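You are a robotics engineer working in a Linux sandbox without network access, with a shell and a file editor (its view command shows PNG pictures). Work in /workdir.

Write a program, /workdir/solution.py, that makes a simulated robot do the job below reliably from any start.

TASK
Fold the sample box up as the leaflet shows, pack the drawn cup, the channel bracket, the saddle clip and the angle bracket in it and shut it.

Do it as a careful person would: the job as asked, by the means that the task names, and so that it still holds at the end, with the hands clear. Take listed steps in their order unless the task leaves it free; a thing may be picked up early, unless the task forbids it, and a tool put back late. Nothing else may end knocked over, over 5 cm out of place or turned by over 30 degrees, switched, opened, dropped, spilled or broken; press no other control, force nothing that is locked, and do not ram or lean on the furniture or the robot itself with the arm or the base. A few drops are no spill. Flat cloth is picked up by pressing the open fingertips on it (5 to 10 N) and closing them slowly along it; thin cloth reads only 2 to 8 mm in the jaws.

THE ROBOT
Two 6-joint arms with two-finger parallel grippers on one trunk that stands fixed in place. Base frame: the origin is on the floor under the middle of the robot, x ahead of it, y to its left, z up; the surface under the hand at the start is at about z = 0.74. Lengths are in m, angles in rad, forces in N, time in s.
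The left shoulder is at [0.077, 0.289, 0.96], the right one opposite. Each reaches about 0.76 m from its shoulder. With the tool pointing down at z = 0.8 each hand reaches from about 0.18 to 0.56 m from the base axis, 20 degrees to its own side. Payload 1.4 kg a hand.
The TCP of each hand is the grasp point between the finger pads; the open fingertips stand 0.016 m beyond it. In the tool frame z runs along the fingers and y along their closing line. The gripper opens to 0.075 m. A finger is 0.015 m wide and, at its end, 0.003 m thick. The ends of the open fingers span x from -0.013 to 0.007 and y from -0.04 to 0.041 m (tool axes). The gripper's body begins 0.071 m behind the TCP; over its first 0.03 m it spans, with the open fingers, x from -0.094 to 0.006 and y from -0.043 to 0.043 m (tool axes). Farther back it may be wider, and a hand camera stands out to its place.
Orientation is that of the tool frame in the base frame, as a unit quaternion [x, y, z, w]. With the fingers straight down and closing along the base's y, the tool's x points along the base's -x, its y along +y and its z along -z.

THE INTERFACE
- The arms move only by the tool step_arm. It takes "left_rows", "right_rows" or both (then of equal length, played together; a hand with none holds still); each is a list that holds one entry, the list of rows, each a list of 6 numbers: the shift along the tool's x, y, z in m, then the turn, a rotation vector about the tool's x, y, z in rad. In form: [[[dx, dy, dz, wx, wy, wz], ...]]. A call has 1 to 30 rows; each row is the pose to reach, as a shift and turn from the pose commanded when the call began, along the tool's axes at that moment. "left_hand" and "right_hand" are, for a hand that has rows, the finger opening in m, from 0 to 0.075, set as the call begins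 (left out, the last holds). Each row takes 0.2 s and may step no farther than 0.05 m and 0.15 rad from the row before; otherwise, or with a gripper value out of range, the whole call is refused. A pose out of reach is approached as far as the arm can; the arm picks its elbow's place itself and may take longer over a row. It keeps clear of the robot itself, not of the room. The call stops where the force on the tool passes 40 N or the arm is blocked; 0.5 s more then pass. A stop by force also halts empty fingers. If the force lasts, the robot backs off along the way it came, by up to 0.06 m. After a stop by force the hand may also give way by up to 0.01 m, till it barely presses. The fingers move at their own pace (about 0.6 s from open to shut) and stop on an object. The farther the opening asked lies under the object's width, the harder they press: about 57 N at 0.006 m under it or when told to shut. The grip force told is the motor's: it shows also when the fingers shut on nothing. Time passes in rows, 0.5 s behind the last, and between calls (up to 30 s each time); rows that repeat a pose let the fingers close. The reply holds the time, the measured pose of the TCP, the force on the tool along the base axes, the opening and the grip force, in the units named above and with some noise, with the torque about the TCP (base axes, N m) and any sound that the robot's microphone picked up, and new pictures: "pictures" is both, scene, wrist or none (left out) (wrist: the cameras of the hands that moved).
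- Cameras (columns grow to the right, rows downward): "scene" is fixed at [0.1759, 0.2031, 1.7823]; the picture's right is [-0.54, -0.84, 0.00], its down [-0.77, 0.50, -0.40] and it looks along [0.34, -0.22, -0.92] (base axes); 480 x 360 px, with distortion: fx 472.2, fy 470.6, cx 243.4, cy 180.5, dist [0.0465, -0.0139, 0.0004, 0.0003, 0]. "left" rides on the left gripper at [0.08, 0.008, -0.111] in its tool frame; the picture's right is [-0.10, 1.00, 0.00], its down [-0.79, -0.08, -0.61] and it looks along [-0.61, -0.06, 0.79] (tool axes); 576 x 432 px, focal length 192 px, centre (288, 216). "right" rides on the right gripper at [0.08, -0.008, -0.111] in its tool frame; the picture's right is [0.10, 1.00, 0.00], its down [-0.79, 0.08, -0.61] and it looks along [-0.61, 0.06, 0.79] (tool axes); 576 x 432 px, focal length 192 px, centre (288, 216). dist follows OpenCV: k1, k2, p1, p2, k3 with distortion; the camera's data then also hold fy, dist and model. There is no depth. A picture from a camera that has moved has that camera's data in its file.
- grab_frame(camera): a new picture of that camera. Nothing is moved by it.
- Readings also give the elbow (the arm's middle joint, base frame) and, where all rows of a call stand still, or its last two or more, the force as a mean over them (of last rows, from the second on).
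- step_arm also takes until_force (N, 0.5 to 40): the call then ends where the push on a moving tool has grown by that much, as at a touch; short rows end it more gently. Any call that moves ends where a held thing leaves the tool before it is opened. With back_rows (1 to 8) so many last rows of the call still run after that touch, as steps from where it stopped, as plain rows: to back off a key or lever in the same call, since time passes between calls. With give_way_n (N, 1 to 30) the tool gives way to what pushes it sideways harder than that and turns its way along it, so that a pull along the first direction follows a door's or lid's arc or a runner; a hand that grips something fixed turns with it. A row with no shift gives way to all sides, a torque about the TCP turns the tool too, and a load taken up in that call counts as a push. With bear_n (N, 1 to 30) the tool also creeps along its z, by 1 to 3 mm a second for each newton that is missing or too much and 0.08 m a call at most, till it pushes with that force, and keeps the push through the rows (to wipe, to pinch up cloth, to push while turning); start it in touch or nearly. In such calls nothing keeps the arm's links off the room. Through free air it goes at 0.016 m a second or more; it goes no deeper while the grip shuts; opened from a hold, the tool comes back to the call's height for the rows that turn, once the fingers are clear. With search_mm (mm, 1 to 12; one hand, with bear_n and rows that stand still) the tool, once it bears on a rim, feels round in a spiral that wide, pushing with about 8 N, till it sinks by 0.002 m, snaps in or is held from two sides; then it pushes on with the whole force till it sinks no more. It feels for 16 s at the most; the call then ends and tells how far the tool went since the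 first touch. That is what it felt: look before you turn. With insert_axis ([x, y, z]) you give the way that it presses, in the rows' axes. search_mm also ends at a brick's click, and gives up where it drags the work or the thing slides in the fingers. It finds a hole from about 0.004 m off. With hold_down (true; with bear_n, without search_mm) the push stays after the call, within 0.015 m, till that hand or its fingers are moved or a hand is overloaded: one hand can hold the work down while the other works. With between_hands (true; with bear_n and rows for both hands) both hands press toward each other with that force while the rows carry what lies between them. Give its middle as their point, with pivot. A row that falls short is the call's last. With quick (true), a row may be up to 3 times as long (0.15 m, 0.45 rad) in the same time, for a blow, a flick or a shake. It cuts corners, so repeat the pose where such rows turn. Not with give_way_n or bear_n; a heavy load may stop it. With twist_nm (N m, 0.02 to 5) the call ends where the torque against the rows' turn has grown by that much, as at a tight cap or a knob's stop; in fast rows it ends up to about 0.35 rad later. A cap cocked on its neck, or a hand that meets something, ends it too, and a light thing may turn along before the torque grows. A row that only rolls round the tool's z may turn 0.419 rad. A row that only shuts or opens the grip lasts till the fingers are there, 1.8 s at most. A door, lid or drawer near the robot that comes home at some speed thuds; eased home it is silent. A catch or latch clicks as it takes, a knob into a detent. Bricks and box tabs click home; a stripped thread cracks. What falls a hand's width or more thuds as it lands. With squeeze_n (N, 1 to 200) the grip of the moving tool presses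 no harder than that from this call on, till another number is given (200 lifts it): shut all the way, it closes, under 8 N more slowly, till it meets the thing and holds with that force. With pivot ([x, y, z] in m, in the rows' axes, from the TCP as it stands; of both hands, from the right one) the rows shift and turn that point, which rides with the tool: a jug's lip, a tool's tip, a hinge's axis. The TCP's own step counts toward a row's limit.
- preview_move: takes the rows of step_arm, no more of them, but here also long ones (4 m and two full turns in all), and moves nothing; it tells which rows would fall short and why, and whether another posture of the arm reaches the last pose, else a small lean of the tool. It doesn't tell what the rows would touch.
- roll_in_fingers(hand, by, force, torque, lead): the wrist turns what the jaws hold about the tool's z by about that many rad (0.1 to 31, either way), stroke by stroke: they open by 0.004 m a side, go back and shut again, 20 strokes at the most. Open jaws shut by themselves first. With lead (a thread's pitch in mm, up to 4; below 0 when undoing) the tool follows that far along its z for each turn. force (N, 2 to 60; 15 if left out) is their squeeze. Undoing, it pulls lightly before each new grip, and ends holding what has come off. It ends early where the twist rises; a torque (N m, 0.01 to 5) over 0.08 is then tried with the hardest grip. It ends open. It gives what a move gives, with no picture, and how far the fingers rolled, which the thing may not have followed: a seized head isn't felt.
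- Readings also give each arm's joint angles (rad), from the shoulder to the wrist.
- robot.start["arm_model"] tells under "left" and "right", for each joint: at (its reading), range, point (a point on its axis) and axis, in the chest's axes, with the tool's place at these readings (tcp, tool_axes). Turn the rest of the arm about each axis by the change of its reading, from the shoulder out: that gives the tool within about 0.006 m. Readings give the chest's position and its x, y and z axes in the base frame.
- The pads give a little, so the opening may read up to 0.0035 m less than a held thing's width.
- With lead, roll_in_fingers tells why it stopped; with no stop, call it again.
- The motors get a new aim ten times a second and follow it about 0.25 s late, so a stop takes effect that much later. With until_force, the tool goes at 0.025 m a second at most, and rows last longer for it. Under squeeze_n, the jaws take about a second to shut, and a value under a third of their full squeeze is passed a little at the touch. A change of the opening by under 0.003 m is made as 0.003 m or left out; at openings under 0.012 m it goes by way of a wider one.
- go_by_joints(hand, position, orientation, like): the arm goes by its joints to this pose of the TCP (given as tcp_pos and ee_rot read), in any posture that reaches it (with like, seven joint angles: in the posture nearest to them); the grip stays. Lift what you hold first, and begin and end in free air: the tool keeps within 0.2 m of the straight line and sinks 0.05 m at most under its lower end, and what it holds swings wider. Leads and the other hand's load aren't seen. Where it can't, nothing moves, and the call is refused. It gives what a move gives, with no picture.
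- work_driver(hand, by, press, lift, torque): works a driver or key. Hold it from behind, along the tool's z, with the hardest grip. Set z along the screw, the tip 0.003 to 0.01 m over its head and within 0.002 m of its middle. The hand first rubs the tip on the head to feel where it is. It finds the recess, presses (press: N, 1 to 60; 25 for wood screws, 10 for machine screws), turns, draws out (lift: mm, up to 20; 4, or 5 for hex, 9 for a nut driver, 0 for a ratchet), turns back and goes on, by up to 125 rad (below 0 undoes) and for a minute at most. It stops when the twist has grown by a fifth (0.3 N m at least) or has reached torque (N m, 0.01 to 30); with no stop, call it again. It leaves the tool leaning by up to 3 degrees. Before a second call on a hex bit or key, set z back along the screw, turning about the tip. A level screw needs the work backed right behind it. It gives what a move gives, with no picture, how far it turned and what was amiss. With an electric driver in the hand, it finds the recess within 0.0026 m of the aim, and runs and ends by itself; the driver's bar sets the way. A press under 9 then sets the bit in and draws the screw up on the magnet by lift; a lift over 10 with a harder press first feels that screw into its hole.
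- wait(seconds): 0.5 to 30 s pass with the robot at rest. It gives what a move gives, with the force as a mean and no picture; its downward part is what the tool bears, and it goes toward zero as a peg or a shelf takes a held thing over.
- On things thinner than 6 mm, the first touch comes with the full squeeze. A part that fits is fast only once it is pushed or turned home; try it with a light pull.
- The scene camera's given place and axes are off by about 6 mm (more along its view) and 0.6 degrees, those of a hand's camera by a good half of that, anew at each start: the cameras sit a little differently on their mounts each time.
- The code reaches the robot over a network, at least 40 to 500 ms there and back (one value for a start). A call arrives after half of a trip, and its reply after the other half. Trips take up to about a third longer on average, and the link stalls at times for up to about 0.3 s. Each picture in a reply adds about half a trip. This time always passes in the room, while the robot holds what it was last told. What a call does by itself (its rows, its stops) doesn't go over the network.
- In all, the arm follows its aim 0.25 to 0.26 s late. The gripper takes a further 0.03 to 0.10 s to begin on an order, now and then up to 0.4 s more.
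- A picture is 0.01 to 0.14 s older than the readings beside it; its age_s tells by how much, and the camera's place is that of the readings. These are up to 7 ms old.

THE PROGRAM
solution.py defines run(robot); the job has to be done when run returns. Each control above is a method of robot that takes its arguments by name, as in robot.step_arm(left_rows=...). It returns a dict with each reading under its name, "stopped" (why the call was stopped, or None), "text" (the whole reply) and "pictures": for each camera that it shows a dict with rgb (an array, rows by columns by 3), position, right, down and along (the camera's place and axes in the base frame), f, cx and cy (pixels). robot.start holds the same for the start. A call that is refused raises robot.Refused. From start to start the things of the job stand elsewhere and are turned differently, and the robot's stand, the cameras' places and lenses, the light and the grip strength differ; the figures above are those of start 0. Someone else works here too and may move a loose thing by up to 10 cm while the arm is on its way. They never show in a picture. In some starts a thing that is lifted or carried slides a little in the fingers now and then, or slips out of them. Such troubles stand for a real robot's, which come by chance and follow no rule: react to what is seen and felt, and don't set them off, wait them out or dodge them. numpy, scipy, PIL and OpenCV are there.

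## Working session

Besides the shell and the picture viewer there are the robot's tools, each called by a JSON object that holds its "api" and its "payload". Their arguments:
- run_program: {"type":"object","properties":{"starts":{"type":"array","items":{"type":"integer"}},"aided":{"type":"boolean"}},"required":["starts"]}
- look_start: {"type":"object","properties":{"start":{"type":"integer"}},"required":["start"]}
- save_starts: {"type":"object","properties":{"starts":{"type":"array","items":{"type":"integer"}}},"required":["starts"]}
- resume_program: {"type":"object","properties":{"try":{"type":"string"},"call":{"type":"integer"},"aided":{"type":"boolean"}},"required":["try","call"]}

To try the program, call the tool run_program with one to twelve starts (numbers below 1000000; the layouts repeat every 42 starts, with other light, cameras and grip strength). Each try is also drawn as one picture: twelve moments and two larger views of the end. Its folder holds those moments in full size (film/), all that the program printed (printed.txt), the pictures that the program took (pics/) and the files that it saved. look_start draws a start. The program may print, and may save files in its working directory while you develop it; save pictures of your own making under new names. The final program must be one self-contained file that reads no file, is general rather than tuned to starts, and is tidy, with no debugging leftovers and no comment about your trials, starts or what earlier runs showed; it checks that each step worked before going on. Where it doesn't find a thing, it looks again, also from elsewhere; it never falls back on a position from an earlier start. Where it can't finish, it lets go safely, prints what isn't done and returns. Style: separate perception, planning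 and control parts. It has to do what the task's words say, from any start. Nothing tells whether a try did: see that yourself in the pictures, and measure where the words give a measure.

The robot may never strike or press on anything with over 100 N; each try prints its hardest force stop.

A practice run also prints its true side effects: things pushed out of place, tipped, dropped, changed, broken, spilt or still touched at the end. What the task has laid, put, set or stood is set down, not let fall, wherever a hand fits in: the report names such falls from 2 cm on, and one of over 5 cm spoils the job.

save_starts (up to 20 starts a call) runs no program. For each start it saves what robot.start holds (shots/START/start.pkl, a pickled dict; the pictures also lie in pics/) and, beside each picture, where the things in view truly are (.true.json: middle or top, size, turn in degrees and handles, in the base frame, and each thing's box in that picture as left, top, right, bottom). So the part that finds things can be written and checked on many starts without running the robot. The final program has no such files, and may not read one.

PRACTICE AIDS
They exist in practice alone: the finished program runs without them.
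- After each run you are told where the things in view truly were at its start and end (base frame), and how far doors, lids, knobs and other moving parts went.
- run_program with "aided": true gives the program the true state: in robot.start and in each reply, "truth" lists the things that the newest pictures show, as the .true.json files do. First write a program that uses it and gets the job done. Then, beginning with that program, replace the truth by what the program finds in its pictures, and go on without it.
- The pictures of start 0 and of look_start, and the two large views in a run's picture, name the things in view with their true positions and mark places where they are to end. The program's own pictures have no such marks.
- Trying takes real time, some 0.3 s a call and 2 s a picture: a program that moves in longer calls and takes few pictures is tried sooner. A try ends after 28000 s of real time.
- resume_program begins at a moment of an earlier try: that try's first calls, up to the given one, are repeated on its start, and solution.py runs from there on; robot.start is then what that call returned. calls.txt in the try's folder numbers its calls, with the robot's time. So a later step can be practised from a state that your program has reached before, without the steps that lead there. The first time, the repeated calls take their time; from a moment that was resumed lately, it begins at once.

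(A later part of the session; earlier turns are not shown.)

```bash
cd /workdir; ls src dev runs | head -120; wc -l src/*.py; cat mk.sh; cat src/s9b_job.py
```

```text
dev:
at.sh
base.py
body.py
clear.py
dry.py
dry2.py
e1.py
e10.py
e11.py
e12.py
e13.py
e14.py
e2.py
e3.py
e4.py
e5.py
e6.py
e7.py
e8.py
e9.py
exp.py
j1.py
layer.py
model.py
off.py
ops.py
rec.py
resume.py
rig.py
sheet.py
truth.py
vis0.py
x1.py

runs:
004_start0
005_start0
006_start21
007_start40
008_start40
009_start40
009_start9
010_start40
011_start40
012_start40
013_start40
014_start40
015_start40
016_start40
017_start40
018_start40
019_start40
020_start40
021_start40
022_start40
023_start40
024_start40
025_start40
026_start40
027_start40
028_start40
029_start40
030_start40
031_start40
032_start40
033_start40
034_start40
035_start40
036_start40
037_start40
038_start40
039_start40
040_start40
041_start40
042_start40
043_start40
044_start40
045_start40
046_start0
046_start13
046_start26
046_start40
047_start40
048_start0
048_start13
048_start26
049_start40
050_start40

src:
s0_head.py
s1_arm.py
s2_box.py
s2b_parts.py
s3_view.py
s4_boxfit.py
s5_partfind.py
s6_eyes.py
s7_control.py
s8_plan.py
s9a_moves.py
s9b_job.py
    66 src/s0_head.py
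   102 src/s1_arm.py
   150 src/s2_box.py
    69 src/s2b_parts.py
   123 src/s3_view.py
   157 src/s4_boxfit.py
   136 src/s5_partfind.py
    36 src/s6_eyes.py
   160 src/s7_control.py
   221 src/s8_plan.py
   336 src/s9a_moves.py
   407 src/s9b_job.py
  1963 total
# mk.sh [stop_step|-] [run step]  : builds the development solution.py, optionally resuming RUN at STEP
cd /workdir; cat src/s*.py dev/layer.py > solution.py
if [ -n "$1" ] && [ "$1" != "-" ]; then echo "STOP_AT = $1" >> solution.py; fi
if [ -n "$2" ]; then python3 - $2 $3 <<'P'
import sys,glob,pickle,zlib,base64
d=sorted(glob.glob(f'/workdir/runs/{sys.argv[1]}*'))[-1]; k=int(sys.argv[2]); n,st=pickle.load(open(d+'/log.pkl','rb'))[1]['states'][k]
open('/workdir/solution.py','a').write('RESUME = %r\n'%base64.b64encode(zlib.compress(pickle.dumps((k,n,st),2))).decode()); print('resume',d.split('/')[-1],'call',n)
P
fi
python3 -c "exec(open('/workdir/solution.py').read())"
# ======================================================================================== the job

# Where a closed hand holds the box down: place, the fingers' way, the camera's side and the force, all in the box's axes.
HOLDS = {'base': ((-13, 42, 3), (0.27, -0.85, -1), (-1, 0.13, 0), (0, 0, -28)),
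         'lid': ((-13, 150, 3), (0.27, 0.85, -1), (-1, -0.13, 0), (0, 0, -25)),
         'lid further out': ((-13, 166, 3), (0.27, 0.85, -1), (-1, -0.13, 0), (0, 0, -25)),
         'rim': ((0, -76, 54), (0.1, 0.6, -1), (-1, 0, 0), (0, 0, -20)),
         'rim, leaning back': ((35, -76, 55), (0.2, 1.2, -1), (-1, 0, 0), (0, 5, -20))}
FRONT_FOLDS = {('front',): np.arange(0, 97, 6), ('rim', 'inner'): np.arange(0, 97, 6)}
LID_FOLDS = {('back',): np.arange(0, 97, 6), ('lid',): np.arange(-6, 97, 6)}


class Job:
    """The steps. Each first looks how things stand, does what is left to do, and ends only when it has seen the result."""

    def __init__(self, robot):
        self.calibration = Calibration()
        self.rig = Rig(robot, self.calibration)
        self.eyes, self.room, self.arms = Eyes(self.rig), Room(), list(self.rig.arms.values())
        self.holds, self.packed = {}, set()

    def steps(self):
        return [('find the blank and the parts', self.survey), ('make room', self.make_room),
                ('fold up the sides', self.fold_sides), ('turn in the front ears', self.fold_front_ears),
                ('roll and lock the front wall', self.fold_front), ('turn in the back ears', self.fold_back_ears),
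                ('fold the wings and the flap', self.fold_lid_edges), ('raise the back wall', self.raise_back),
                ('pack the parts', self.pack), ('shut the lid', self.shut)]

    def work(self):
        steps = self.steps()
        while steps and self.attempt(*steps[0]):
            steps.pop(0)
        self.let_go()
        print('Not done: ' + ', '.join(title for title, _ in steps) + '.' if steps else 'The box is folded, packed and shut.')

    def attempt(self, title, step):
        for _ in range(4):
            try:
                step()
                return True
            except (Trouble, self.rig.robot.Refused) as trouble:
                print(f'Trying to {title}: {trouble}')
                self.let_go()
        return False

    @property
    def box(self):
        return self.room.box

    @property
    def lid_arm(self):
        return self.rig.arms['left' if self.box.mirror > 0 else 'right']

    @property
    def front_arm(self):
        return self.lid_arm.other

    # ---- moving about

    def travel(self, arm, p, R, gap=None, point=TIP, load=None):
        if self.holds.pop(arm.hand, None):
            arm.rise(0.02)
        arm.use_point(point)
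        arm.wobble = np.zeros(6)
        arm.move(*route(arm, p, R, self.room, arm.opening if gap is None else max(arm.opening, gap), load), gap=gap)

    def rest(self, *arms):
        for arm in arms:
            p, R = rest_pose(arm.hand)
            if np.linalg.norm(arm.goal[0] - p) > 0.001:
                self.travel(arm, p, R)

    def let_go(self):
        """Opens the fingers a little, backs both hands off the work and takes them aside."""
        self.holds.clear()
        for _ in range(3):
            try:
                for arm in sorted(self.arms, key=lambda arm: -arm.goal[0][2]):
                    arm.use_point(TIP)
                    p, R = arm.pose()
                    arm.move((p, R), gap=min(FULL_GAP, arm.opening + 0.01), squeeze_n=200, hold=2)
                    arm.move((p + np.clip(TABLE + 0.2 - p[2], 0, 0.07) * unit(UP - R[:, 2]), R), step=0.015)
                for arm in sorted(self.arms, key=lambda arm: -SIDE[arm.hand] * arm.goal[0][1]):
                    self.rest(arm)
                    arm.anchor()
                return
            except (Stopped, self.rig.robot.Refused):
                continue

    def hold(self, arm, name):
        """Holds the box down with this arm, having taken the other one aside."""
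        place, z, x, force = HOLDS[name]
        if self.holds.get(arm.hand) == name:
            return
        self.rest(arm.other)
        self.approach(arm, lambda box: (box.at(*place) + 0.04 * UP, box.tool(z, x)), gap=0.0)
        arm.move(gap=0.0, squeeze_n=200)
        press(arm, self.box.at(*place), self.box.tool(z, x), self.box.way(*force))
        self.holds[arm.hand] = name

    # ---- looking at the box

    def look(self, arm, *searches):
        """Updates the box, and the arm's place against it, from that arm's camera; from all cameras if the box has been moved."""
        views = [self.eyes.view(arm.hand)]
        box = track_box(views, self.box, self.calibration, searches)
        quality, amount = box_quality(views, box)
        if quality < 0.65 or amount < 25:
            views += [self.eyes.view('scene'), self.eyes.view(arm.other.hand)]
            moved = search_box(views, box, 0.14, box.yaw + rad(np.arange(-45, 46, 3)))
            box = max((track_box(views, guess, self.calibration, searches) for guess in (self.box, moved)), key=lambda guess: box_score(views, guess))
            box = track_box(views, box, self.calibration, searches)
            if box_quality(views, box)[0] < 0.45:
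                raise Trouble('the box does not look as it should')
        self.room.move_box(box)
        arm.wobble = views[0].wobble

    def approach(self, arm, pose_for, *searches, gap=None, point=TIP):
        """Goes to a pose that depends on the box and looks from there; follows if the box is elsewhere."""
        for _ in range(3):
            before = self.box
            self.travel(arm, *pose_for(before), gap, point)
            self.look(arm, *searches)
            if np.linalg.norm(self.box.middle - before.middle) < 0.015:
                return
            if self.holds:
                raise Trouble('the box has slipped')
        raise Trouble('the box does not stay in its place')

    def survey(self):
        """Finds the blank, calibrates arms and cameras on it, and maps the table and the parts."""
        for arm in sorted(self.arms, key=lambda arm: -SIDE[arm.hand] * arm.goal[0][1]):
            self.rest(arm)
            arm.anchor()
        self.calibration.values[:] = 0
        views = [self.eyes.view(camera) for camera in ('scene', *SIDE)]
        box = search_box(views, Box((0.42, 0), 0, 1), 0.3, rad(np.arange(-180, 180, 5)))
        if np.cos(box.yaw) < 0:
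            box = Box(box.middle, wrap(box.yaw + np.pi), -1)
        kept = []
        for arm in self.arms:
            for p, R in survey_poses(arm.hand, box):
                if arm.slack(p, R) > -0.1:
                    self.travel(arm, p, R)
                    views.append(self.eyes.view(arm.hand))
                    if register(views[-1], box, self.calibration):
                        kept.append(views[-1])
                        box = fit_box(kept, box, self.calibration, (3, 3), shift=0.03, wobble=0.002, calibrate=True)
            self.rest(arm)
        views.append(self.eyes.view('scene'))
        kept += [view for view in (views[0], views[-1]) if register(view, box, self.calibration)]
        if min(sum(view.camera == hand for view in kept) for hand in SIDE) < 5:
            raise Trouble('the blank is not seen well enough')
        box = fit_box(kept, box, self.calibration, (3, 3, 3), shift=0.03, wobble=0.002, calibrate=True)
        if max(abs(view.wobble).max() for view in kept) > 0.012:
            raise Trouble('the blank has moved while it was measured')
        for view in views:
            self.calibration.place(view)
        table = Table(views, box)
        self.room.table, self.room.box = table, box
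        self.room.parts = find_parts(views, SHAPES, likely_places(views, table))

    def bring_box(self, work):
        """Drags the box to the station for a stage of the work, unless it is there."""
        for _ in range(5):
            goal = station(self.box, self.room.table, work)
            if np.linalg.norm(goal.middle - self.box.middle) < 0.009 and abs(self.box.yaw) < rad(3):
                return
            arm, start, _ = plan_drag(self.arms, self.room, goal)
            self.rest(arm.other)
            self.travel(arm, start[0] + 0.075 * UP, start[1], FULL_GAP)
            self.look(arm)
            _, here, end = plan_drag([arm], self.room, goal)
            self.travel(arm, here[0] + 0.03 * UP, here[1])
            drag(arm, here, end)
            self.room.move_box(goal.changed(folds=self.box.folds))
            self.look(arm)
        raise Trouble('the box does not come to its place')

    # ---- parts

    def note_parts(self, views, near=None):
        """Updates the parts that the views show, near a place or anywhere. Gives their names."""
        places = [self.room.on_floor(place) for place in likely_places(views, self.room.table, near, 0.13)]
        known = self.room.parts
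        names = [name for name in SHAPES if near is None or name not in known or np.linalg.norm(known[name].middle - near) < 0.2]
        found = find_parts(views, names, places, 0.45)
        known.update(found)
        return set(found)

    def search_parts(self):
        """Looks over the whole table for parts."""
        views = []
        for arm in self.arms:
            self.rest(arm.other)
            for x, y in ((0.35, 0.45), (0.6, 0.45), (0.6, 0.2), (0.38, 0.12)):
                self.travel(arm, *next(viewpoints(arm.hand, np.array([x, y * SIDE[arm.hand], TABLE]))))
                views.append(self.eyes.view(arm.hand))
        self.rest(*self.arms)
        self.note_parts(views + [self.eyes.view('scene')])

    def locate(self, name):
        """Makes sure where a part is by a close look; searches the table if it is not about where it was."""
        for _ in range(3):
            if name in self.room.parts:
                place = self.room.parts[name].middle
                arm = min(self.arms, key=lambda arm: np.linalg.norm(place - shoulder(arm.hand)))
                self.rest(arm.other)
                for p, R in viewpoints(arm.hand, place):
                    self.travel(arm, p, R)
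                    if name in self.note_parts([self.eyes.view(arm.hand)], place):
                        return
                del self.room.parts[name]
            self.search_parts()
        raise Trouble(f'the {name} is not to be found')

    def work_area(self):
        return swept_area(self.box, [station(self.box, self.room.table, work) for work in STATIONS])

    def park_places(self, name):
        area = self.work_area()
        return lambda arm: parking_places(arm, self.room.parts[name], self.room, area)

    def carry(self, name, places_for):
        """Takes a part to one of some places. Tells whether there was a way; the room then has the part where it was last seen."""
        for _ in range(5):
            plan = plan_carry(self.room.parts[name], self.arms, self.room, places_for)
            if plan is None:
                return False
            grip, target = plan
            arm, (p, R) = grip.arm, grip.pose(grip.part, 0.035)
            if np.linalg.norm(arm.goal[0] - p) < 0.02 and np.linalg.norm(turn_between(arm.goal[1], R)) < 0.35 and _ > 0:
                break
            self.rest(arm.other)
            self.travel(arm, p, R, grip.gap)
            if name not in self.note_parts([self.eyes.view(arm.hand)], grip.part.middle):
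                self.locate(name)
        if not take(grip):
            self.locate(name)
            return True
        del self.room.parts[name]
        try:
            self.travel(arm, *grip.pose(target, 0.02), load=grip.load())
            set_down(grip, target)
        except Stopped:
            self.room.parts[name] = Part(name, self.room.on_floor(arm.pose()[0]), 0)
            raise
        self.room.parts[name] = target
        self.travel(arm, *grip.pose(target, 0.07))
        if name not in self.note_parts([self.eyes.view(arm.hand)], target.middle):
            self.locate(name)
        return True

    def in_the_way(self, part):
        """Whether a part lies where the box has to go, or too far off to be taken from above."""
        far = min(np.linalg.norm((part.middle - shoulder(hand))[:2]) for hand in SIDE) > 0.48
        return far or np.linalg.norm(self.work_area() - part.middle[:2], axis=1).min() < 0.052

    def make_room(self):
        for name in SHAPES:
            if name not in self.room.parts or self.room.parts[name].match < 0.55:
                self.locate(name)
        for _ in range(12):
            waiting = sorted(filter(self.in_the_way, self.room.parts.values()), key=lambda part: part.middle[0])
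            if not waiting:
                return
            if not any(self.carry(part.name, self.park_places(part.name)) for part in waiting):
                break
        raise Trouble('a part cannot be moved aside')

    def pack(self):
        self.rest(*self.arms)
        for name in sorted(SHAPES, key=lambda name: name not in self.room.parts):
            for _ in range(6):
                if name not in self.room.parts:
                    self.locate(name)
                if well_packed(self.box, self.room.parts[name]):
                    break
                if not (self.carry(name, lambda arm: packing_places(arm, self.room.parts[name], self.room)) or self.carry(name, self.park_places(name))):
                    raise Trouble(f'there is no grip on the {name}')
            else:
                raise Trouble(f'the {name} does not get into the box')

    # ---- folds

    def fold_up(self, arm, name, enough, top, behind):
        """Folds a side, a wing or the flap up from the table until it stays at the given fold at least."""
        ears = [{(other,): np.arange(-60, 100, 8)} for other in NUMBER if PANELS[NUMBER[other]].parent == name]
        strokes = 0
        for _ in range(9):
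            self.approach(arm, lambda box: (Crease(box, name).at(20, 0, 75), Crease(box, name).tool(0)), {(name,): np.arange(0, 125, 4)}, *ears)
            angle = self.box.folds[name]
            if angle >= enough:
                return
            if angle < 9:
                stroke(arm, Crease(self.box, name), 15 if strokes == 0 else 20 + 2 * min(strokes, 3), behind, 16)
                strokes += 1
            else:
                top = min(top + (angle > 50) * (4 + enough - angle), 172)
                push_over(arm, Crease(self.box, name), angle, top)
        raise Trouble(f'the {name} does not stay up')

    def fold_sides(self):
        for name, work in (('far side', 'far side'), ('near side', 'walls')):
            if self.box.folds[name] < 80:
                self.bring_box(work)
                self.hold(self.lid_arm, 'base')
                self.fold_up(self.front_arm, name, 84, 162, 16)

    def fold_ear(self, arm, name):
        side = name.split()[0] + ' side'
        for _ in range(4):
            self.approach(arm, lambda box: ear_pose(box, name, 45, height=55, turn=ear_range(arm, box.changed(folds={name: 0}), name)[0] + 30),
                          {(side,): np.arange(66, 110, 4)}, {(name,): np.arange(-60, 125, 6)}, gap=0.04)
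            if self.box.folds[name] > 72:
                return
            turn_ear(arm, self.box, name)
        raise Trouble(f'the {name} does not stay in')

    def fold_front_ears(self):
        self.bring_box('walls')
        self.hold(self.lid_arm, 'base')
        for end in ENDS:
            self.fold_ear(self.front_arm, end + ' front ear')

    def fold_front(self):
        arm, clicks, pressed = self.front_arm, self.rig.clicks, 0
        self.bring_box('walls')
        self.hold(self.lid_arm, 'base')
        for _ in range(12):
            self.approach(arm, lambda box: (box.at(-8, -135 + 0.5 * box.folds['front'], 75 + 0.4 * box.folds['front']), Crease(box, 'front').tool(0)), FRONT_FOLDS)
            wall, bend = self.box.folds['front'], self.box.folds['rim'] + self.box.folds['inner']
            if wall > 78 and bend > 150:
                self.room.box = self.box.changed(folds={'front': 90, 'rim': 90, 'inner': 90})
                if self.rig.clicks > clicks + 1 or pressed > 1:
                    return
                press_rim(arm, self.box)
                pressed += 1
            elif wall > 35 and bend > 35:
                roll_over(arm, self.box)
            elif wall + bend > 22 and wall > 7:
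                FrontLift(arm, self.box, 0.032).crease_rim()
            elif 2 * wall + bend > 10:
                FrontLift(arm, self.box, 0.014).begin()
            else:
                stroke(arm, Crease(self.box, 'inner'), 24 if bend < 3 else 30, 20, 11)
        raise Trouble('the front wall does not lock')

    def fold_back_ears(self):
        self.bring_box('back ears')
        self.hold(self.front_arm, 'rim')
        for end in ENDS:
            self.fold_ear(self.lid_arm, end + ' back ear')

    def fold_lid_edges(self):
        self.bring_box('lid')
        for name, holder, enough, top in (('far wing', 'lid', 93, 165), ('near wing', 'lid', 93, 165), ('flap', 'lid further out', 58, 122)):
            self.hold(self.front_arm, holder)
            self.fold_up(self.lid_arm, name, enough, top, 20)

    def sweep_lid(self, last):
        """Raises the lid, first by its wing if it lies too low for a finger, and leaves the hand bearing on it."""
        arm = self.lid_arm
        for _ in range(3):
            self.approach(arm, lambda box: wing_pose(box, lid_slope(box), 85), LID_FOLDS, gap=0.035)
            if lid_slope(self.box) > 17:
                p, R = sweep_pose(self.box, *sweep_folds(self.box, last)[0])
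                self.travel(arm, p + self.box.way(0, 0.018, 0.06), R, 0.07, Crease(self.box, 'back').fingertip(0.07, outer=True))
                sweep(arm, self.box, last)
                return
            lift_by_wing(arm, self.box)
            self.room.box = self.box.changed(folds={'back': 25, 'lid': 8})
        raise Trouble('the lid does not come up')

    def raise_back(self):
        self.bring_box('shut')
        self.hold(self.front_arm, 'rim, leaning back')
        self.sweep_lid(20)
        self.rig.wait(6)
        ease_back(self.lid_arm, self.box, 20)
        self.look(self.lid_arm, LID_FOLDS)
        if self.box.folds['back'] < 20:
            raise Trouble('the back wall does not stay raised')

    def shut(self):
        arm, backing = self.front_arm, self.lid_arm
        self.hold(arm, 'rim, leaning back')
        self.sweep_lid(46)
        self.room.box = self.box.changed(folds={'back': 88, 'lid': 46})
        self.look(backing, {('back',): np.arange(76, 95, 3), ('lid',): np.arange(30, 66, 3)})
        straddle(backing, self.box)
        self.room.box = self.box.changed(folds={'back': 90, 'lid': 55})
        point = Crease(self.box, 'back').fingertip(0.06, outer=True)
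        self.holds.clear()
        arm.rise(0.02)
        self.approach(arm, lambda box: tuck_pose(box, 52, 138, 0, height=45)[:2], {('lid',): np.arange(36, 76, 3)}, gap=0.06, point=point)
        tuck_in(arm, backing, self.box)
        self.room.box = self.box.changed(folds={'back': 90, 'lid': 90, 'flap': 88, 'near wing': 92, 'far wing': 92})
        self.rest(backing)
        self.rig.wait(10)
        self.approach(arm, lambda box: (box.at(-60, -150, 130), box.tool((0, 0, -1), (-1, -0.6, 0))), LID_FOLDS)
        if min(self.box.folds['back'], self.box.folds['lid']) < 85:
            raise Trouble('the lid has not stayed shut')


def run(robot):
    Job(robot).work()
```

```bash
cd /workdir; cat src/s9a_moves.py
```

```text
# ======================================================================================== control: moves on card and parts

class Crease:
    """A crease as a hand works on it: a point of it, the way out over the flat panel, and the way along it to the hand's camera."""
    SITES = {'inner': ((-12, -139.4), (0, -1), (-1, 0), 46.6, 0), 'front': ((-5, -81.6), (0, -1), (-1, 0), 51, 0),
             'back': ((-15, 81.6), (0, 1), (-1, 0), 51.1, 12), 'flap': ((-12, 285.7), (0, 1), (-1, 0), 42.8, 0)}
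    for end, s in ENDS.items():
        SITES.update({end + ' side': ((s * 86.6, -55), (s, 0), (0, -1), 51, 10), end + ' wing': ((s * 82.1, 243), (s, 0), (0, 1), 42.9, 10),
                      end + ' front ear': ((s * 86.6, -78.2), (s, 0), (0, -1), 51, 0), end + ' back ear': ((s * 86.6, 78.2), (s, 0), (0, 1), 51, 0)})

    def __init__(self, box, name):
        origin, outward, along, self.length, self.lean = self.SITES[name]
        self.origin, self.outward, self.along = box.at(*origin, 1.5), box.way(*outward, 0), box.way(*along, 0)

    def way(self, angle):
        return self.outward * np.cos(rad(angle)) + UP * np.sin(rad(angle))

    def at(self, reach, angle=0, height=0):
        return self.origin + (self.way(angle) * reach + UP * height) / 1000

    def tool(self, tilt):
        return frame(-self.way(90 + tilt) * np.cos(rad(self.lean)) - self.along * np.sin(rad(self.lean)), self.along)

    def fingertip(self, gap, outer):
        """The lowest corner of the finger on the panel's side of the hand, or of the other one."""
        return np.array([0.004 * (self.lean > 0), np.sign(self.tool(0)[:, 1] @ self.outward) * (gap if outer else -gap) / 2, TIP[2]])

    def beyond(self, wall, bend, reach):
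        """A place on the outer face of the panel that follows this crease's wall, when the two are bent against each other."""
        return self.at(self.length, wall) + (reach * self.way(wall + bend) + 1.5 * self.way(wall + bend - 90)) / 1000

    def on_inner(self, wall, bend, reach):
        """The same for the inner wall, which follows the front wall by way of the rim."""
        return self.beyond(wall, bend, reach) + 0.0068 * self.way(wall + bend / 2)


def press(arm, p, R, force):
    """Comes down on a place and bears on it."""
    arm.move((p + 0.01 * UP, R))
    arm.settle()
    arm.move((p, R), (p, R, force), step=0.008, hold=1)


def drag(arm, start, end):
    """Presses the open fingertips on the card and takes it along."""
    down, pull = -8 * UP, 3 * unit(end[0] - start[0])
    press(arm, *start, down)
    arm.move((*start, down + pull), (*end, down + pull), step=0.015, turn=0.05)
    for _ in range(4):
        if np.linalg.norm((arm.pose()[0] - end[0])[:2]) < 0.003:
            break
        pull = pull + np.r_[np.clip(0.7 * arm.lack((1, 0, 0), (0, 1, 0)), -3, 3), 0]
        arm.move((*end, down + pull), hold=1)
    arm.move((*end, down), end, (end[0] + 0.075 * UP, end[1]))


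def stroke(arm, crease, angle, behind, squeeze):
    """One fingertip holds the card down behind the crease; the other hooks the flat panel's cut edge, and the hand tips it up."""
    gap = min(FULL_GAP, (crease.length + behind + 7) / 1000)
    p, level, tipped, force = crease.at(-behind, 0, 1.5), crease.tool(-2), crease.tool(angle), -24 * UP
    arm.use_point(crease.fingertip(gap, outer=False))
    arm.move((p + 0.03 * UP, level), gap=gap)
    press(arm, p, level, force)
    arm.move(gap=0.02, squeeze_n=squeeze, hold=4)
    arm.point = crease.fingertip(arm.opening, outer=False)
    arm.move((p, tipped, force), turn=0.05, hold=10)
    arm.move((p, tipped), (p + 0.007 * UP, tipped), gap=gap, hold=1)
    arm.rise(0.04)


def push_over(arm, crease, start, top):
    """Gets a fingertip under a raised panel's edge and pushes it far past upright, so that it springs back to about upright."""
    gap, R, length = 0.07, crease.tool(0), crease.length
    height = length * np.sin(rad(start))

    def tip(angle):
        depth = np.clip(height - 4, 0 if angle < 60 else 10, 14)
        return (crease.at(length, angle, -depth) if angle < 90 else crease.at(length - depth, angle)) + 0.0015 * crease.way(angle - 90)

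    arm.use_point(crease.fingertip(gap, outer=True))
    arm.move((crease.at(length + 6, 0, 15 + height), R), gap=gap, squeeze_n=200)
    arm.move((tip(start) + 0.006 * crease.outward, R), step=0.01)
    arm.settle()
    onward = inward = 0.0
    for i, angle in enumerate([start, *np.arange(start + 10, top - 8, 12), top, top, top]):
        onward += (0, 2.5, 0.5, 0.5)[i] if i < 4 else 0
        inward = np.interp(angle, (30, 60), (8, 4)) if angle < 60 else inward
        arm.move((tip(angle), R, onward * crease.way(angle + 90) - inward * crease.way(angle)), step=0.006)
        more = arm.lack(crease.way(angle + 90), -crease.way(angle)) if angle >= 55 else (arm.lack(crease.way(angle + 90))[0] * (i > 0), 0)
        onward, inward = np.clip(onward + 0.8 * more[0], 0, 14), np.clip(inward + 0.8 * more[1], -8, 10)
    arm.rig.wait(6)
    arm.move(*[(tip(angle) + 0.006 * crease.way(angle - 90), R) for angle in np.arange(top, 65, -12)], step=0.012)
    arm.rise(0.03)


def ear_pose(box, name, angle, side=88, height=0, turn=None):
    """The pose for pinching an ear from above. The hand is turned to suit the ear's fold, or else by turn."""
    crease, s = Crease(box, name), ENDS[name.split()[0]]

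    def way(fold):
        return crease.along * np.cos(rad(fold)) + crease.way(side + 90) * np.sin(rad(fold))

    return crease.at(30 + height, side) + way(angle) * (0.0315 + 0.0035 * s), frame(-crease.way(side), s * way(angle if turn is None else turn))


def ear_range(arm, box, name):
    """The first and the last fold at which the wrist can follow an ear."""
    within = [angle for angle in range(int(max(0, box.folds[name])), 151, 2) if arm.slack(*ear_pose(box, name, angle)) > 0.02]
    if len(within) < 10:
        raise Trouble(f'the {name} is out of reach')
    return within[0], within[-1]


def turn_ear(arm, box, name):
    """Pinches an ear and turns it far in, so that it springs back to about square."""
    now, side = box.folds[name], box.folds[name.split()[0] + ' side']
    first, last = ear_range(arm, box, name)
    arm.move(ear_pose(box, name, now, side, 35, first), gap=0.04, squeeze_n=200)
    arm.move(ear_pose(box, name, now, side, 0, first), step=0.015)
    arm.move(ear_pose(box, name, first, side), gap=0.0, hold=3)
    arm.move(*[ear_pose(box, name, angle) for angle in np.linspace(first, last, 21)], turn=0.14)
    arm.rig.wait(5)
    arm.move(*[ear_pose(box, name, angle) for angle in np.linspace(last, 95, 8)], turn=0.14)
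    arm.move(gap=0.024, hold=1)
    arm.move(ear_pose(box, name, 95, height=45))


class FrontLift:
    """Lifts the front wall by the inner wall's edge with the outer fingertip. Folds are (wall, bend of the inner wall against it)."""
    GAP, TILT = 0.06, -10

    def __init__(self, arm, box, depth):
        self.arm, self.crease = arm, Crease(box, 'front')
        self.R, self.start = self.crease.tool(self.TILT), (box.folds['front'], box.folds['rim'] + box.folds['inner'])
        self.depth = min(depth, self.edge(*self.start)[2] - TABLE - 0.0015)

    def edge(self, wall, bend):
        return self.crease.on_inner(wall, bend, 46.6)

    def tip(self, wall, bend):
        if wall + bend < 90 + self.TILT:
            return self.edge(wall, bend) - self.depth * self.crease.way(90 + self.TILT)
        return self.crease.on_inner(wall, bend, 46.6 - 1000 * self.depth)

    def lift(self, *stages):
        arm, crease, way = self.arm, self.crease, [np.array(self.start)]
        arm.use_point(crease.fingertip(self.GAP, outer=True))
        arm.move((self.edge(*self.start) + 0.012 * crease.outward + 0.025 * UP, self.R), gap=self.GAP, squeeze_n=200)
        arm.move((self.tip(*self.start) + 0.007 * crease.outward, self.R), step=0.01)
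        arm.settle()
        for stage in stages:
            way += list(np.linspace(way[-1], stage, 2 + int(abs(sum(stage) - sum(way[-1])) / 16))[1:])
        onward = inward = 0.0
        for i, folds in enumerate(way + way[-1:]):
            low = sum(folds) < 45
            out = unit(self.edge(*folds) - crease.origin) if low else crease.way(sum(folds))
            ahead = np.cross(np.cross(crease.outward, UP), out)
            onward, inward = onward + 1.2 * (i == 1), 4.5 if low else inward
            arm.move((self.tip(*folds), self.R, onward * ahead - inward * out), step=0.006)
            more = (arm.lack(ahead)[0] * (i > 0), 0) if low else arm.lack(ahead, -out)
            onward, inward = np.clip(onward + 0.8 * more[0], 0, 9), np.clip(inward + 0.8 * more[1], -6, 8)

    def begin(self):
        """A first lift, after which the edge stands high enough for a deeper hold."""
        self.lift((35, 35))
        self.arm.rig.wait(3)
        self.arm.move(*[(self.tip(angle, angle) + 0.008 * self.crease.way(2 * angle - 90), self.R) for angle in np.linspace(35, 16, 6)], step=0.015)
        self.arm.move((self.arm.goal[0] + 0.04 * UP + 0.02 * self.crease.outward, self.R))

    def crease_rim(self):
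        """Stands the wall up, then bends the inner wall over with a push close to the rim, so that the wall's top crease gives too."""
        self.lift((55, 25), (88, 22))
        arm, crease, top = self.arm, self.crease, self.crease.at(51, 90)
        force, aim = 3.0, None
        for _ in range(12):
            lever = arm.pose()[0] - top
            now = np.degrees(np.arctan2(-lever @ crease.outward, lever[2]))
            if now > 88:
                break
            if aim is not None:
                force = np.clip(force + (2 if now < aim - 12 else 0.7 if now < aim - 6 else -0.7 if now > aim + 3 else 0), 0, 16)
            aim = min(max(now, 0) + 18, 95)
            arm.move((top + 0.019 * crease.way(90 + aim), self.R, force * crease.way(171 + aim)), step=0.006, hold=1)
        arm.rig.wait(3)
        arm.move(*[(arm.goal[0] + up * UP + out * crease.outward, self.R) for up, out in ((0.01, 0), (0.03, 0.02), (0.05, 0.07))], step=0.012)


def roll_over(arm, box):
    """The inner fingertip pushes the inner wall over and down while the outer one backs the front wall; then both pinch them flat."""
    crease, wall, bend = Crease(box, 'front'), box.folds['front'], box.folds['rim'] + box.folds['inner']
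    leant, upright = crease.tool(-12), crease.tool(0)
    arm.use_point(crease.fingertip(0.036, outer=False))
    p = crease.on_inner(wall, bend, 24) + 0.015 * crease.way(wall + bend - 90)
    arm.move((p + 0.03 * UP, leant), (p, leant), gap=0.036, squeeze_n=200, step=0.015)
    arm.move(*[(crease.on_inner(*folds, 24), leant) for folds in ((wall, bend), (wall / 2 + 45, bend + 10), (90, max(bend + 20, 75)))], step=0.008)
    arm.use_point(crease.fingertip(0.036, outer=True))
    force = 2.0
    for height, gap in ((56, None), (48, None), (40, None), (32, None), (24, None), (24, None), (20, 0.026), (20, 0.016)):
        arm.point = crease.fingertip(gap or 0.036, outer=True)
        arm.move((crease.at(1.5, 0, height), upright, -force * UP - crease.outward), gap=gap, step=0.005, hold=2 if gap else 0)
        force = np.clip(force + 0.8 * arm.lack(-UP)[0], 0, 22)
    arm.use_point(TIP)
    p = crease.at(-3.4, 0, 18)
    arm.move((p, upright, -force * UP), gap=0.0, hold=6)
    arm.move((p, upright, -15 * UP), hold=3)
    arm.move((p, upright), gap=0.03, hold=1)
    arm.rise(0.07)


def press_rim(arm, box):
    """Pushes the rim down, harder and harder, until the tabs click."""
    p, R, clicks = box.at(0, -77.5, 54), box.tool((0, 0, -1), (-1, 0, 0)), arm.rig.clicks
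    arm.move((p + 0.03 * UP, R), gap=0.0, squeeze_n=200, hold=1)
    press(arm, p, R, -10 * UP)
    for force in (18, 25, 30):
        arm.move((p, R, -force * UP), hold=5)
        if arm.rig.clicks > clicks + 1:
            break
    arm.rise(0.04)


def wing_pose(box, angle, back=0):
    """The pose for pinching the near wing while the lid and the back wall stand at this angle."""
    crease = Crease(box, 'back')
    R = frame(-crease.way(90 + 0.2 * angle), crease.way(0.2 * angle))
    return crease.at(128, angle) + 0.063 * crease.along + 0.028 * crease.way(angle + 90) - R[:, 2] * back / 1000, R


def lift_by_wing(arm, box):
    """Swings the lid up by its wing, which turns between the fingers, so that it stays raised."""
    start = lid_slope(box)
    arm.move(wing_pose(box, start, 40), gap=0.035, squeeze_n=12)
    arm.move(wing_pose(box, start), step=0.015)
    arm.move(gap=0.0, hold=6)
    arm.move(*[wing_pose(box, angle) for angle in np.linspace(start, 80, 13)], step=0.02)
    arm.rig.wait(5)
    arm.move(*[wing_pose(box, angle) for angle in np.linspace(80, 44, 6)], step=0.02)
    arm.move(gap=0.03, squeeze_n=200, hold=2)
    arm.move(wing_pose(box, 44, 85))


def lid_slope(box):
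    """How steeply the lid's far edge stands over the back wall's foot."""
    return box.folds['back'] + 0.75 * box.folds['lid']


def sweep_pose(box, wall, bend):
    """The pose in which the outer fingertip bears on the lid from behind."""
    crease = Crease(box, 'back')
    if wall + bend < 85:
        return crease.beyond(wall, bend, 153) + 0.001 * crease.outward - 0.016 * crease.way(85), crease.tool(-5)
    return crease.beyond(wall, bend, 137), crease.tool(-5)


def sweep_folds(box, last):
    """The back wall's and the lid's folds on the way up from how they stand now."""
    start = np.array([box.folds['back'], box.folds['lid']])
    return [*np.linspace(start, (90, 0), 2 + int(max(90 - sum(start), 0) / 13)), *np.linspace((90, 0), (90, last), 4)[1:]]


def sweep(arm, box, last):
    """Pushes the lid up from behind until the back wall stands and the lid leans in by the last angle."""
    crease, folds = Crease(box, 'back'), sweep_folds(box, last)
    p, R = sweep_pose(box, *folds[0])
    arm.move((p + 0.016 * crease.outward + 0.04 * UP, R), (p + 0.012 * crease.outward - 0.005 * UP, R), step=0.015)
    for wall, bend in folds:
        arm.move((*sweep_pose(box, wall, bend), crease.way(wall + bend + 90) - 2 * crease.way(wall + bend) * (wall + bend < 50)), step=0.012, hold=1)


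def ease_back(arm, box, last):
    """After a sweep: lets the lid and the back wall spring back against the fingertip, and lifts off."""
    outward = Crease(box, 'back').outward
    poses = [sweep_pose(box, *folds) for folds in ((90, last), (90, 0), (70, 8), (50, 8), (40, 6))]
    arm.move(*[(p + 0.008 * outward, R) for p, R in poses], step=0.015)
    arm.move((arm.goal[0] + 0.015 * outward + 0.04 * UP, arm.goal[1]), (arm.goal[0] + 0.015 * outward + 0.1 * UP, arm.goal[1]))


def straddle_pose(box, bend):
    """The open hand across the hinge: the outer fingertip backs the back wall, the other one lies on the lid and keeps it at this fold."""
    wall, lid = np.array([83.6, 38.6]), np.array([-np.sin(rad(bend)), np.cos(rad(bend))])
    hinge = np.array([81.6, 52.6]) + 1.5 * lid[::-1] * (1, -1) - wall
    across = hinge + lid * (np.sqrt((hinge @ lid) ** 2 - hinge @ hinge + 70 ** 2) - hinge @ lid)
    return box.at(0, *wall), box.tool((0, -across[1], across[0]), (-1, 0, 0))


def straddle(arm, box):
    """After a sweep: slides the hand down to the hinge without letting the lid go."""
    p, R = straddle_pose(box, 50)
    arm.move((arm.goal[0], R))
    arm.move(*[(p + box.way(0, back, up), R) for back, up in ((0.012, 0.022), (0.014, 0), (0.002, 0))], step=0.015)
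    arm.move((*straddle_pose(box, 62), -2 * UP), turn=0.06)


def tuck_pose(box, bend, reach, tilt, force=(0, 0, 0), height=0):
    """A place on the lid for the front hand's inner fingertip, with the force to push with."""
    crease = Crease(box, 'back')
    return crease.beyond(90, bend, reach) + height / 1000 * UP, crease.tool(tilt), box.way(*force)


def tuck_in(arm, backing, box):
    """One fingertip presses the lid down while the other bends the flap in, until the flap has entered; then the lid goes flat."""
    crease, p, R = Crease(box, 'back'), *straddle_pose(box, 42)
    arm.move(tuck_pose(box, 52, 138, 0), tuck_pose(box, 60, 138, 0, (0, 0, -0.5)), tuck_pose(box, 66, 136, 0, (0, 0, -1)), step=0.012)
    for bend, reach, tilt, pull, down in ((66, 116, 0, 0.5, 1), (66, 100, 0, 2, 1.5), (66, 87, 0, 4, 2), (71, 87, 4, 4, 2), (76, 87, 8, 4, 2.5), (80, 87, 11, 3, 2.5)):
        arm.rig.move({arm: [tuck_pose(box, bend, reach, tilt, (0, pull, -down))], backing: [(p, R, box.way(0, -0.9 * pull, 0))]}, step=0.008, hold=1)
    arm.point = crease.fingertip(FULL_GAP, outer=True)
    arm.rig.move({arm: [tuck_pose(box, 80, 88, 8, (0, 0, -2.5))], backing: [(p, R)]}, gaps={arm: FULL_GAP}, hold=2)
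    arm.move(tuck_pose(box, 84, 90, 0, (0, 0, -3)), tuck_pose(box, 90, 90, -8, (0, 0, -4)), hold=2)
    arm.move(tuck_pose(box, 90, 92, -8, height=20), tuck_pose(box, 90, 108, 0, height=65), step=0.015)
    backing.move((p + box.way(0, 0.05, 0.05), R), (p + box.way(0, 0.1, 0.1), R))


def take(grip):
    """Closes on a part and lifts it just clear. Tells whether the fingers hold something of its width."""
    arm = grip.arm
    arm.move(grip.pose(grip.part, 0.026), gap=grip.gap)
    arm.settle()
    arm.move(grip.pose(grip.part), step=0.01)
    arm.settle()
    arm.move(gap=0.0, squeeze_n=30, hold=7)
    if not -0.005 < arm.opening - grip.width < 0.005:
        arm.move(gap=grip.gap, hold=2)
        arm.rise(0.04)
        return False
    arm.move(grip.pose(grip.part, 0.012), step=0.008)
    return True


def set_down(grip, target):
    """Lowers the held part until it stands, lets go and rises."""
    arm = grip.arm
    press(arm, *grip.pose(target), -1.5 * UP)
    arm.move(grip.pose(target), gap=grip.width + 0.011, hold=3)
    arm.move(grip.pose(target, 0.025), step=0.01)
```

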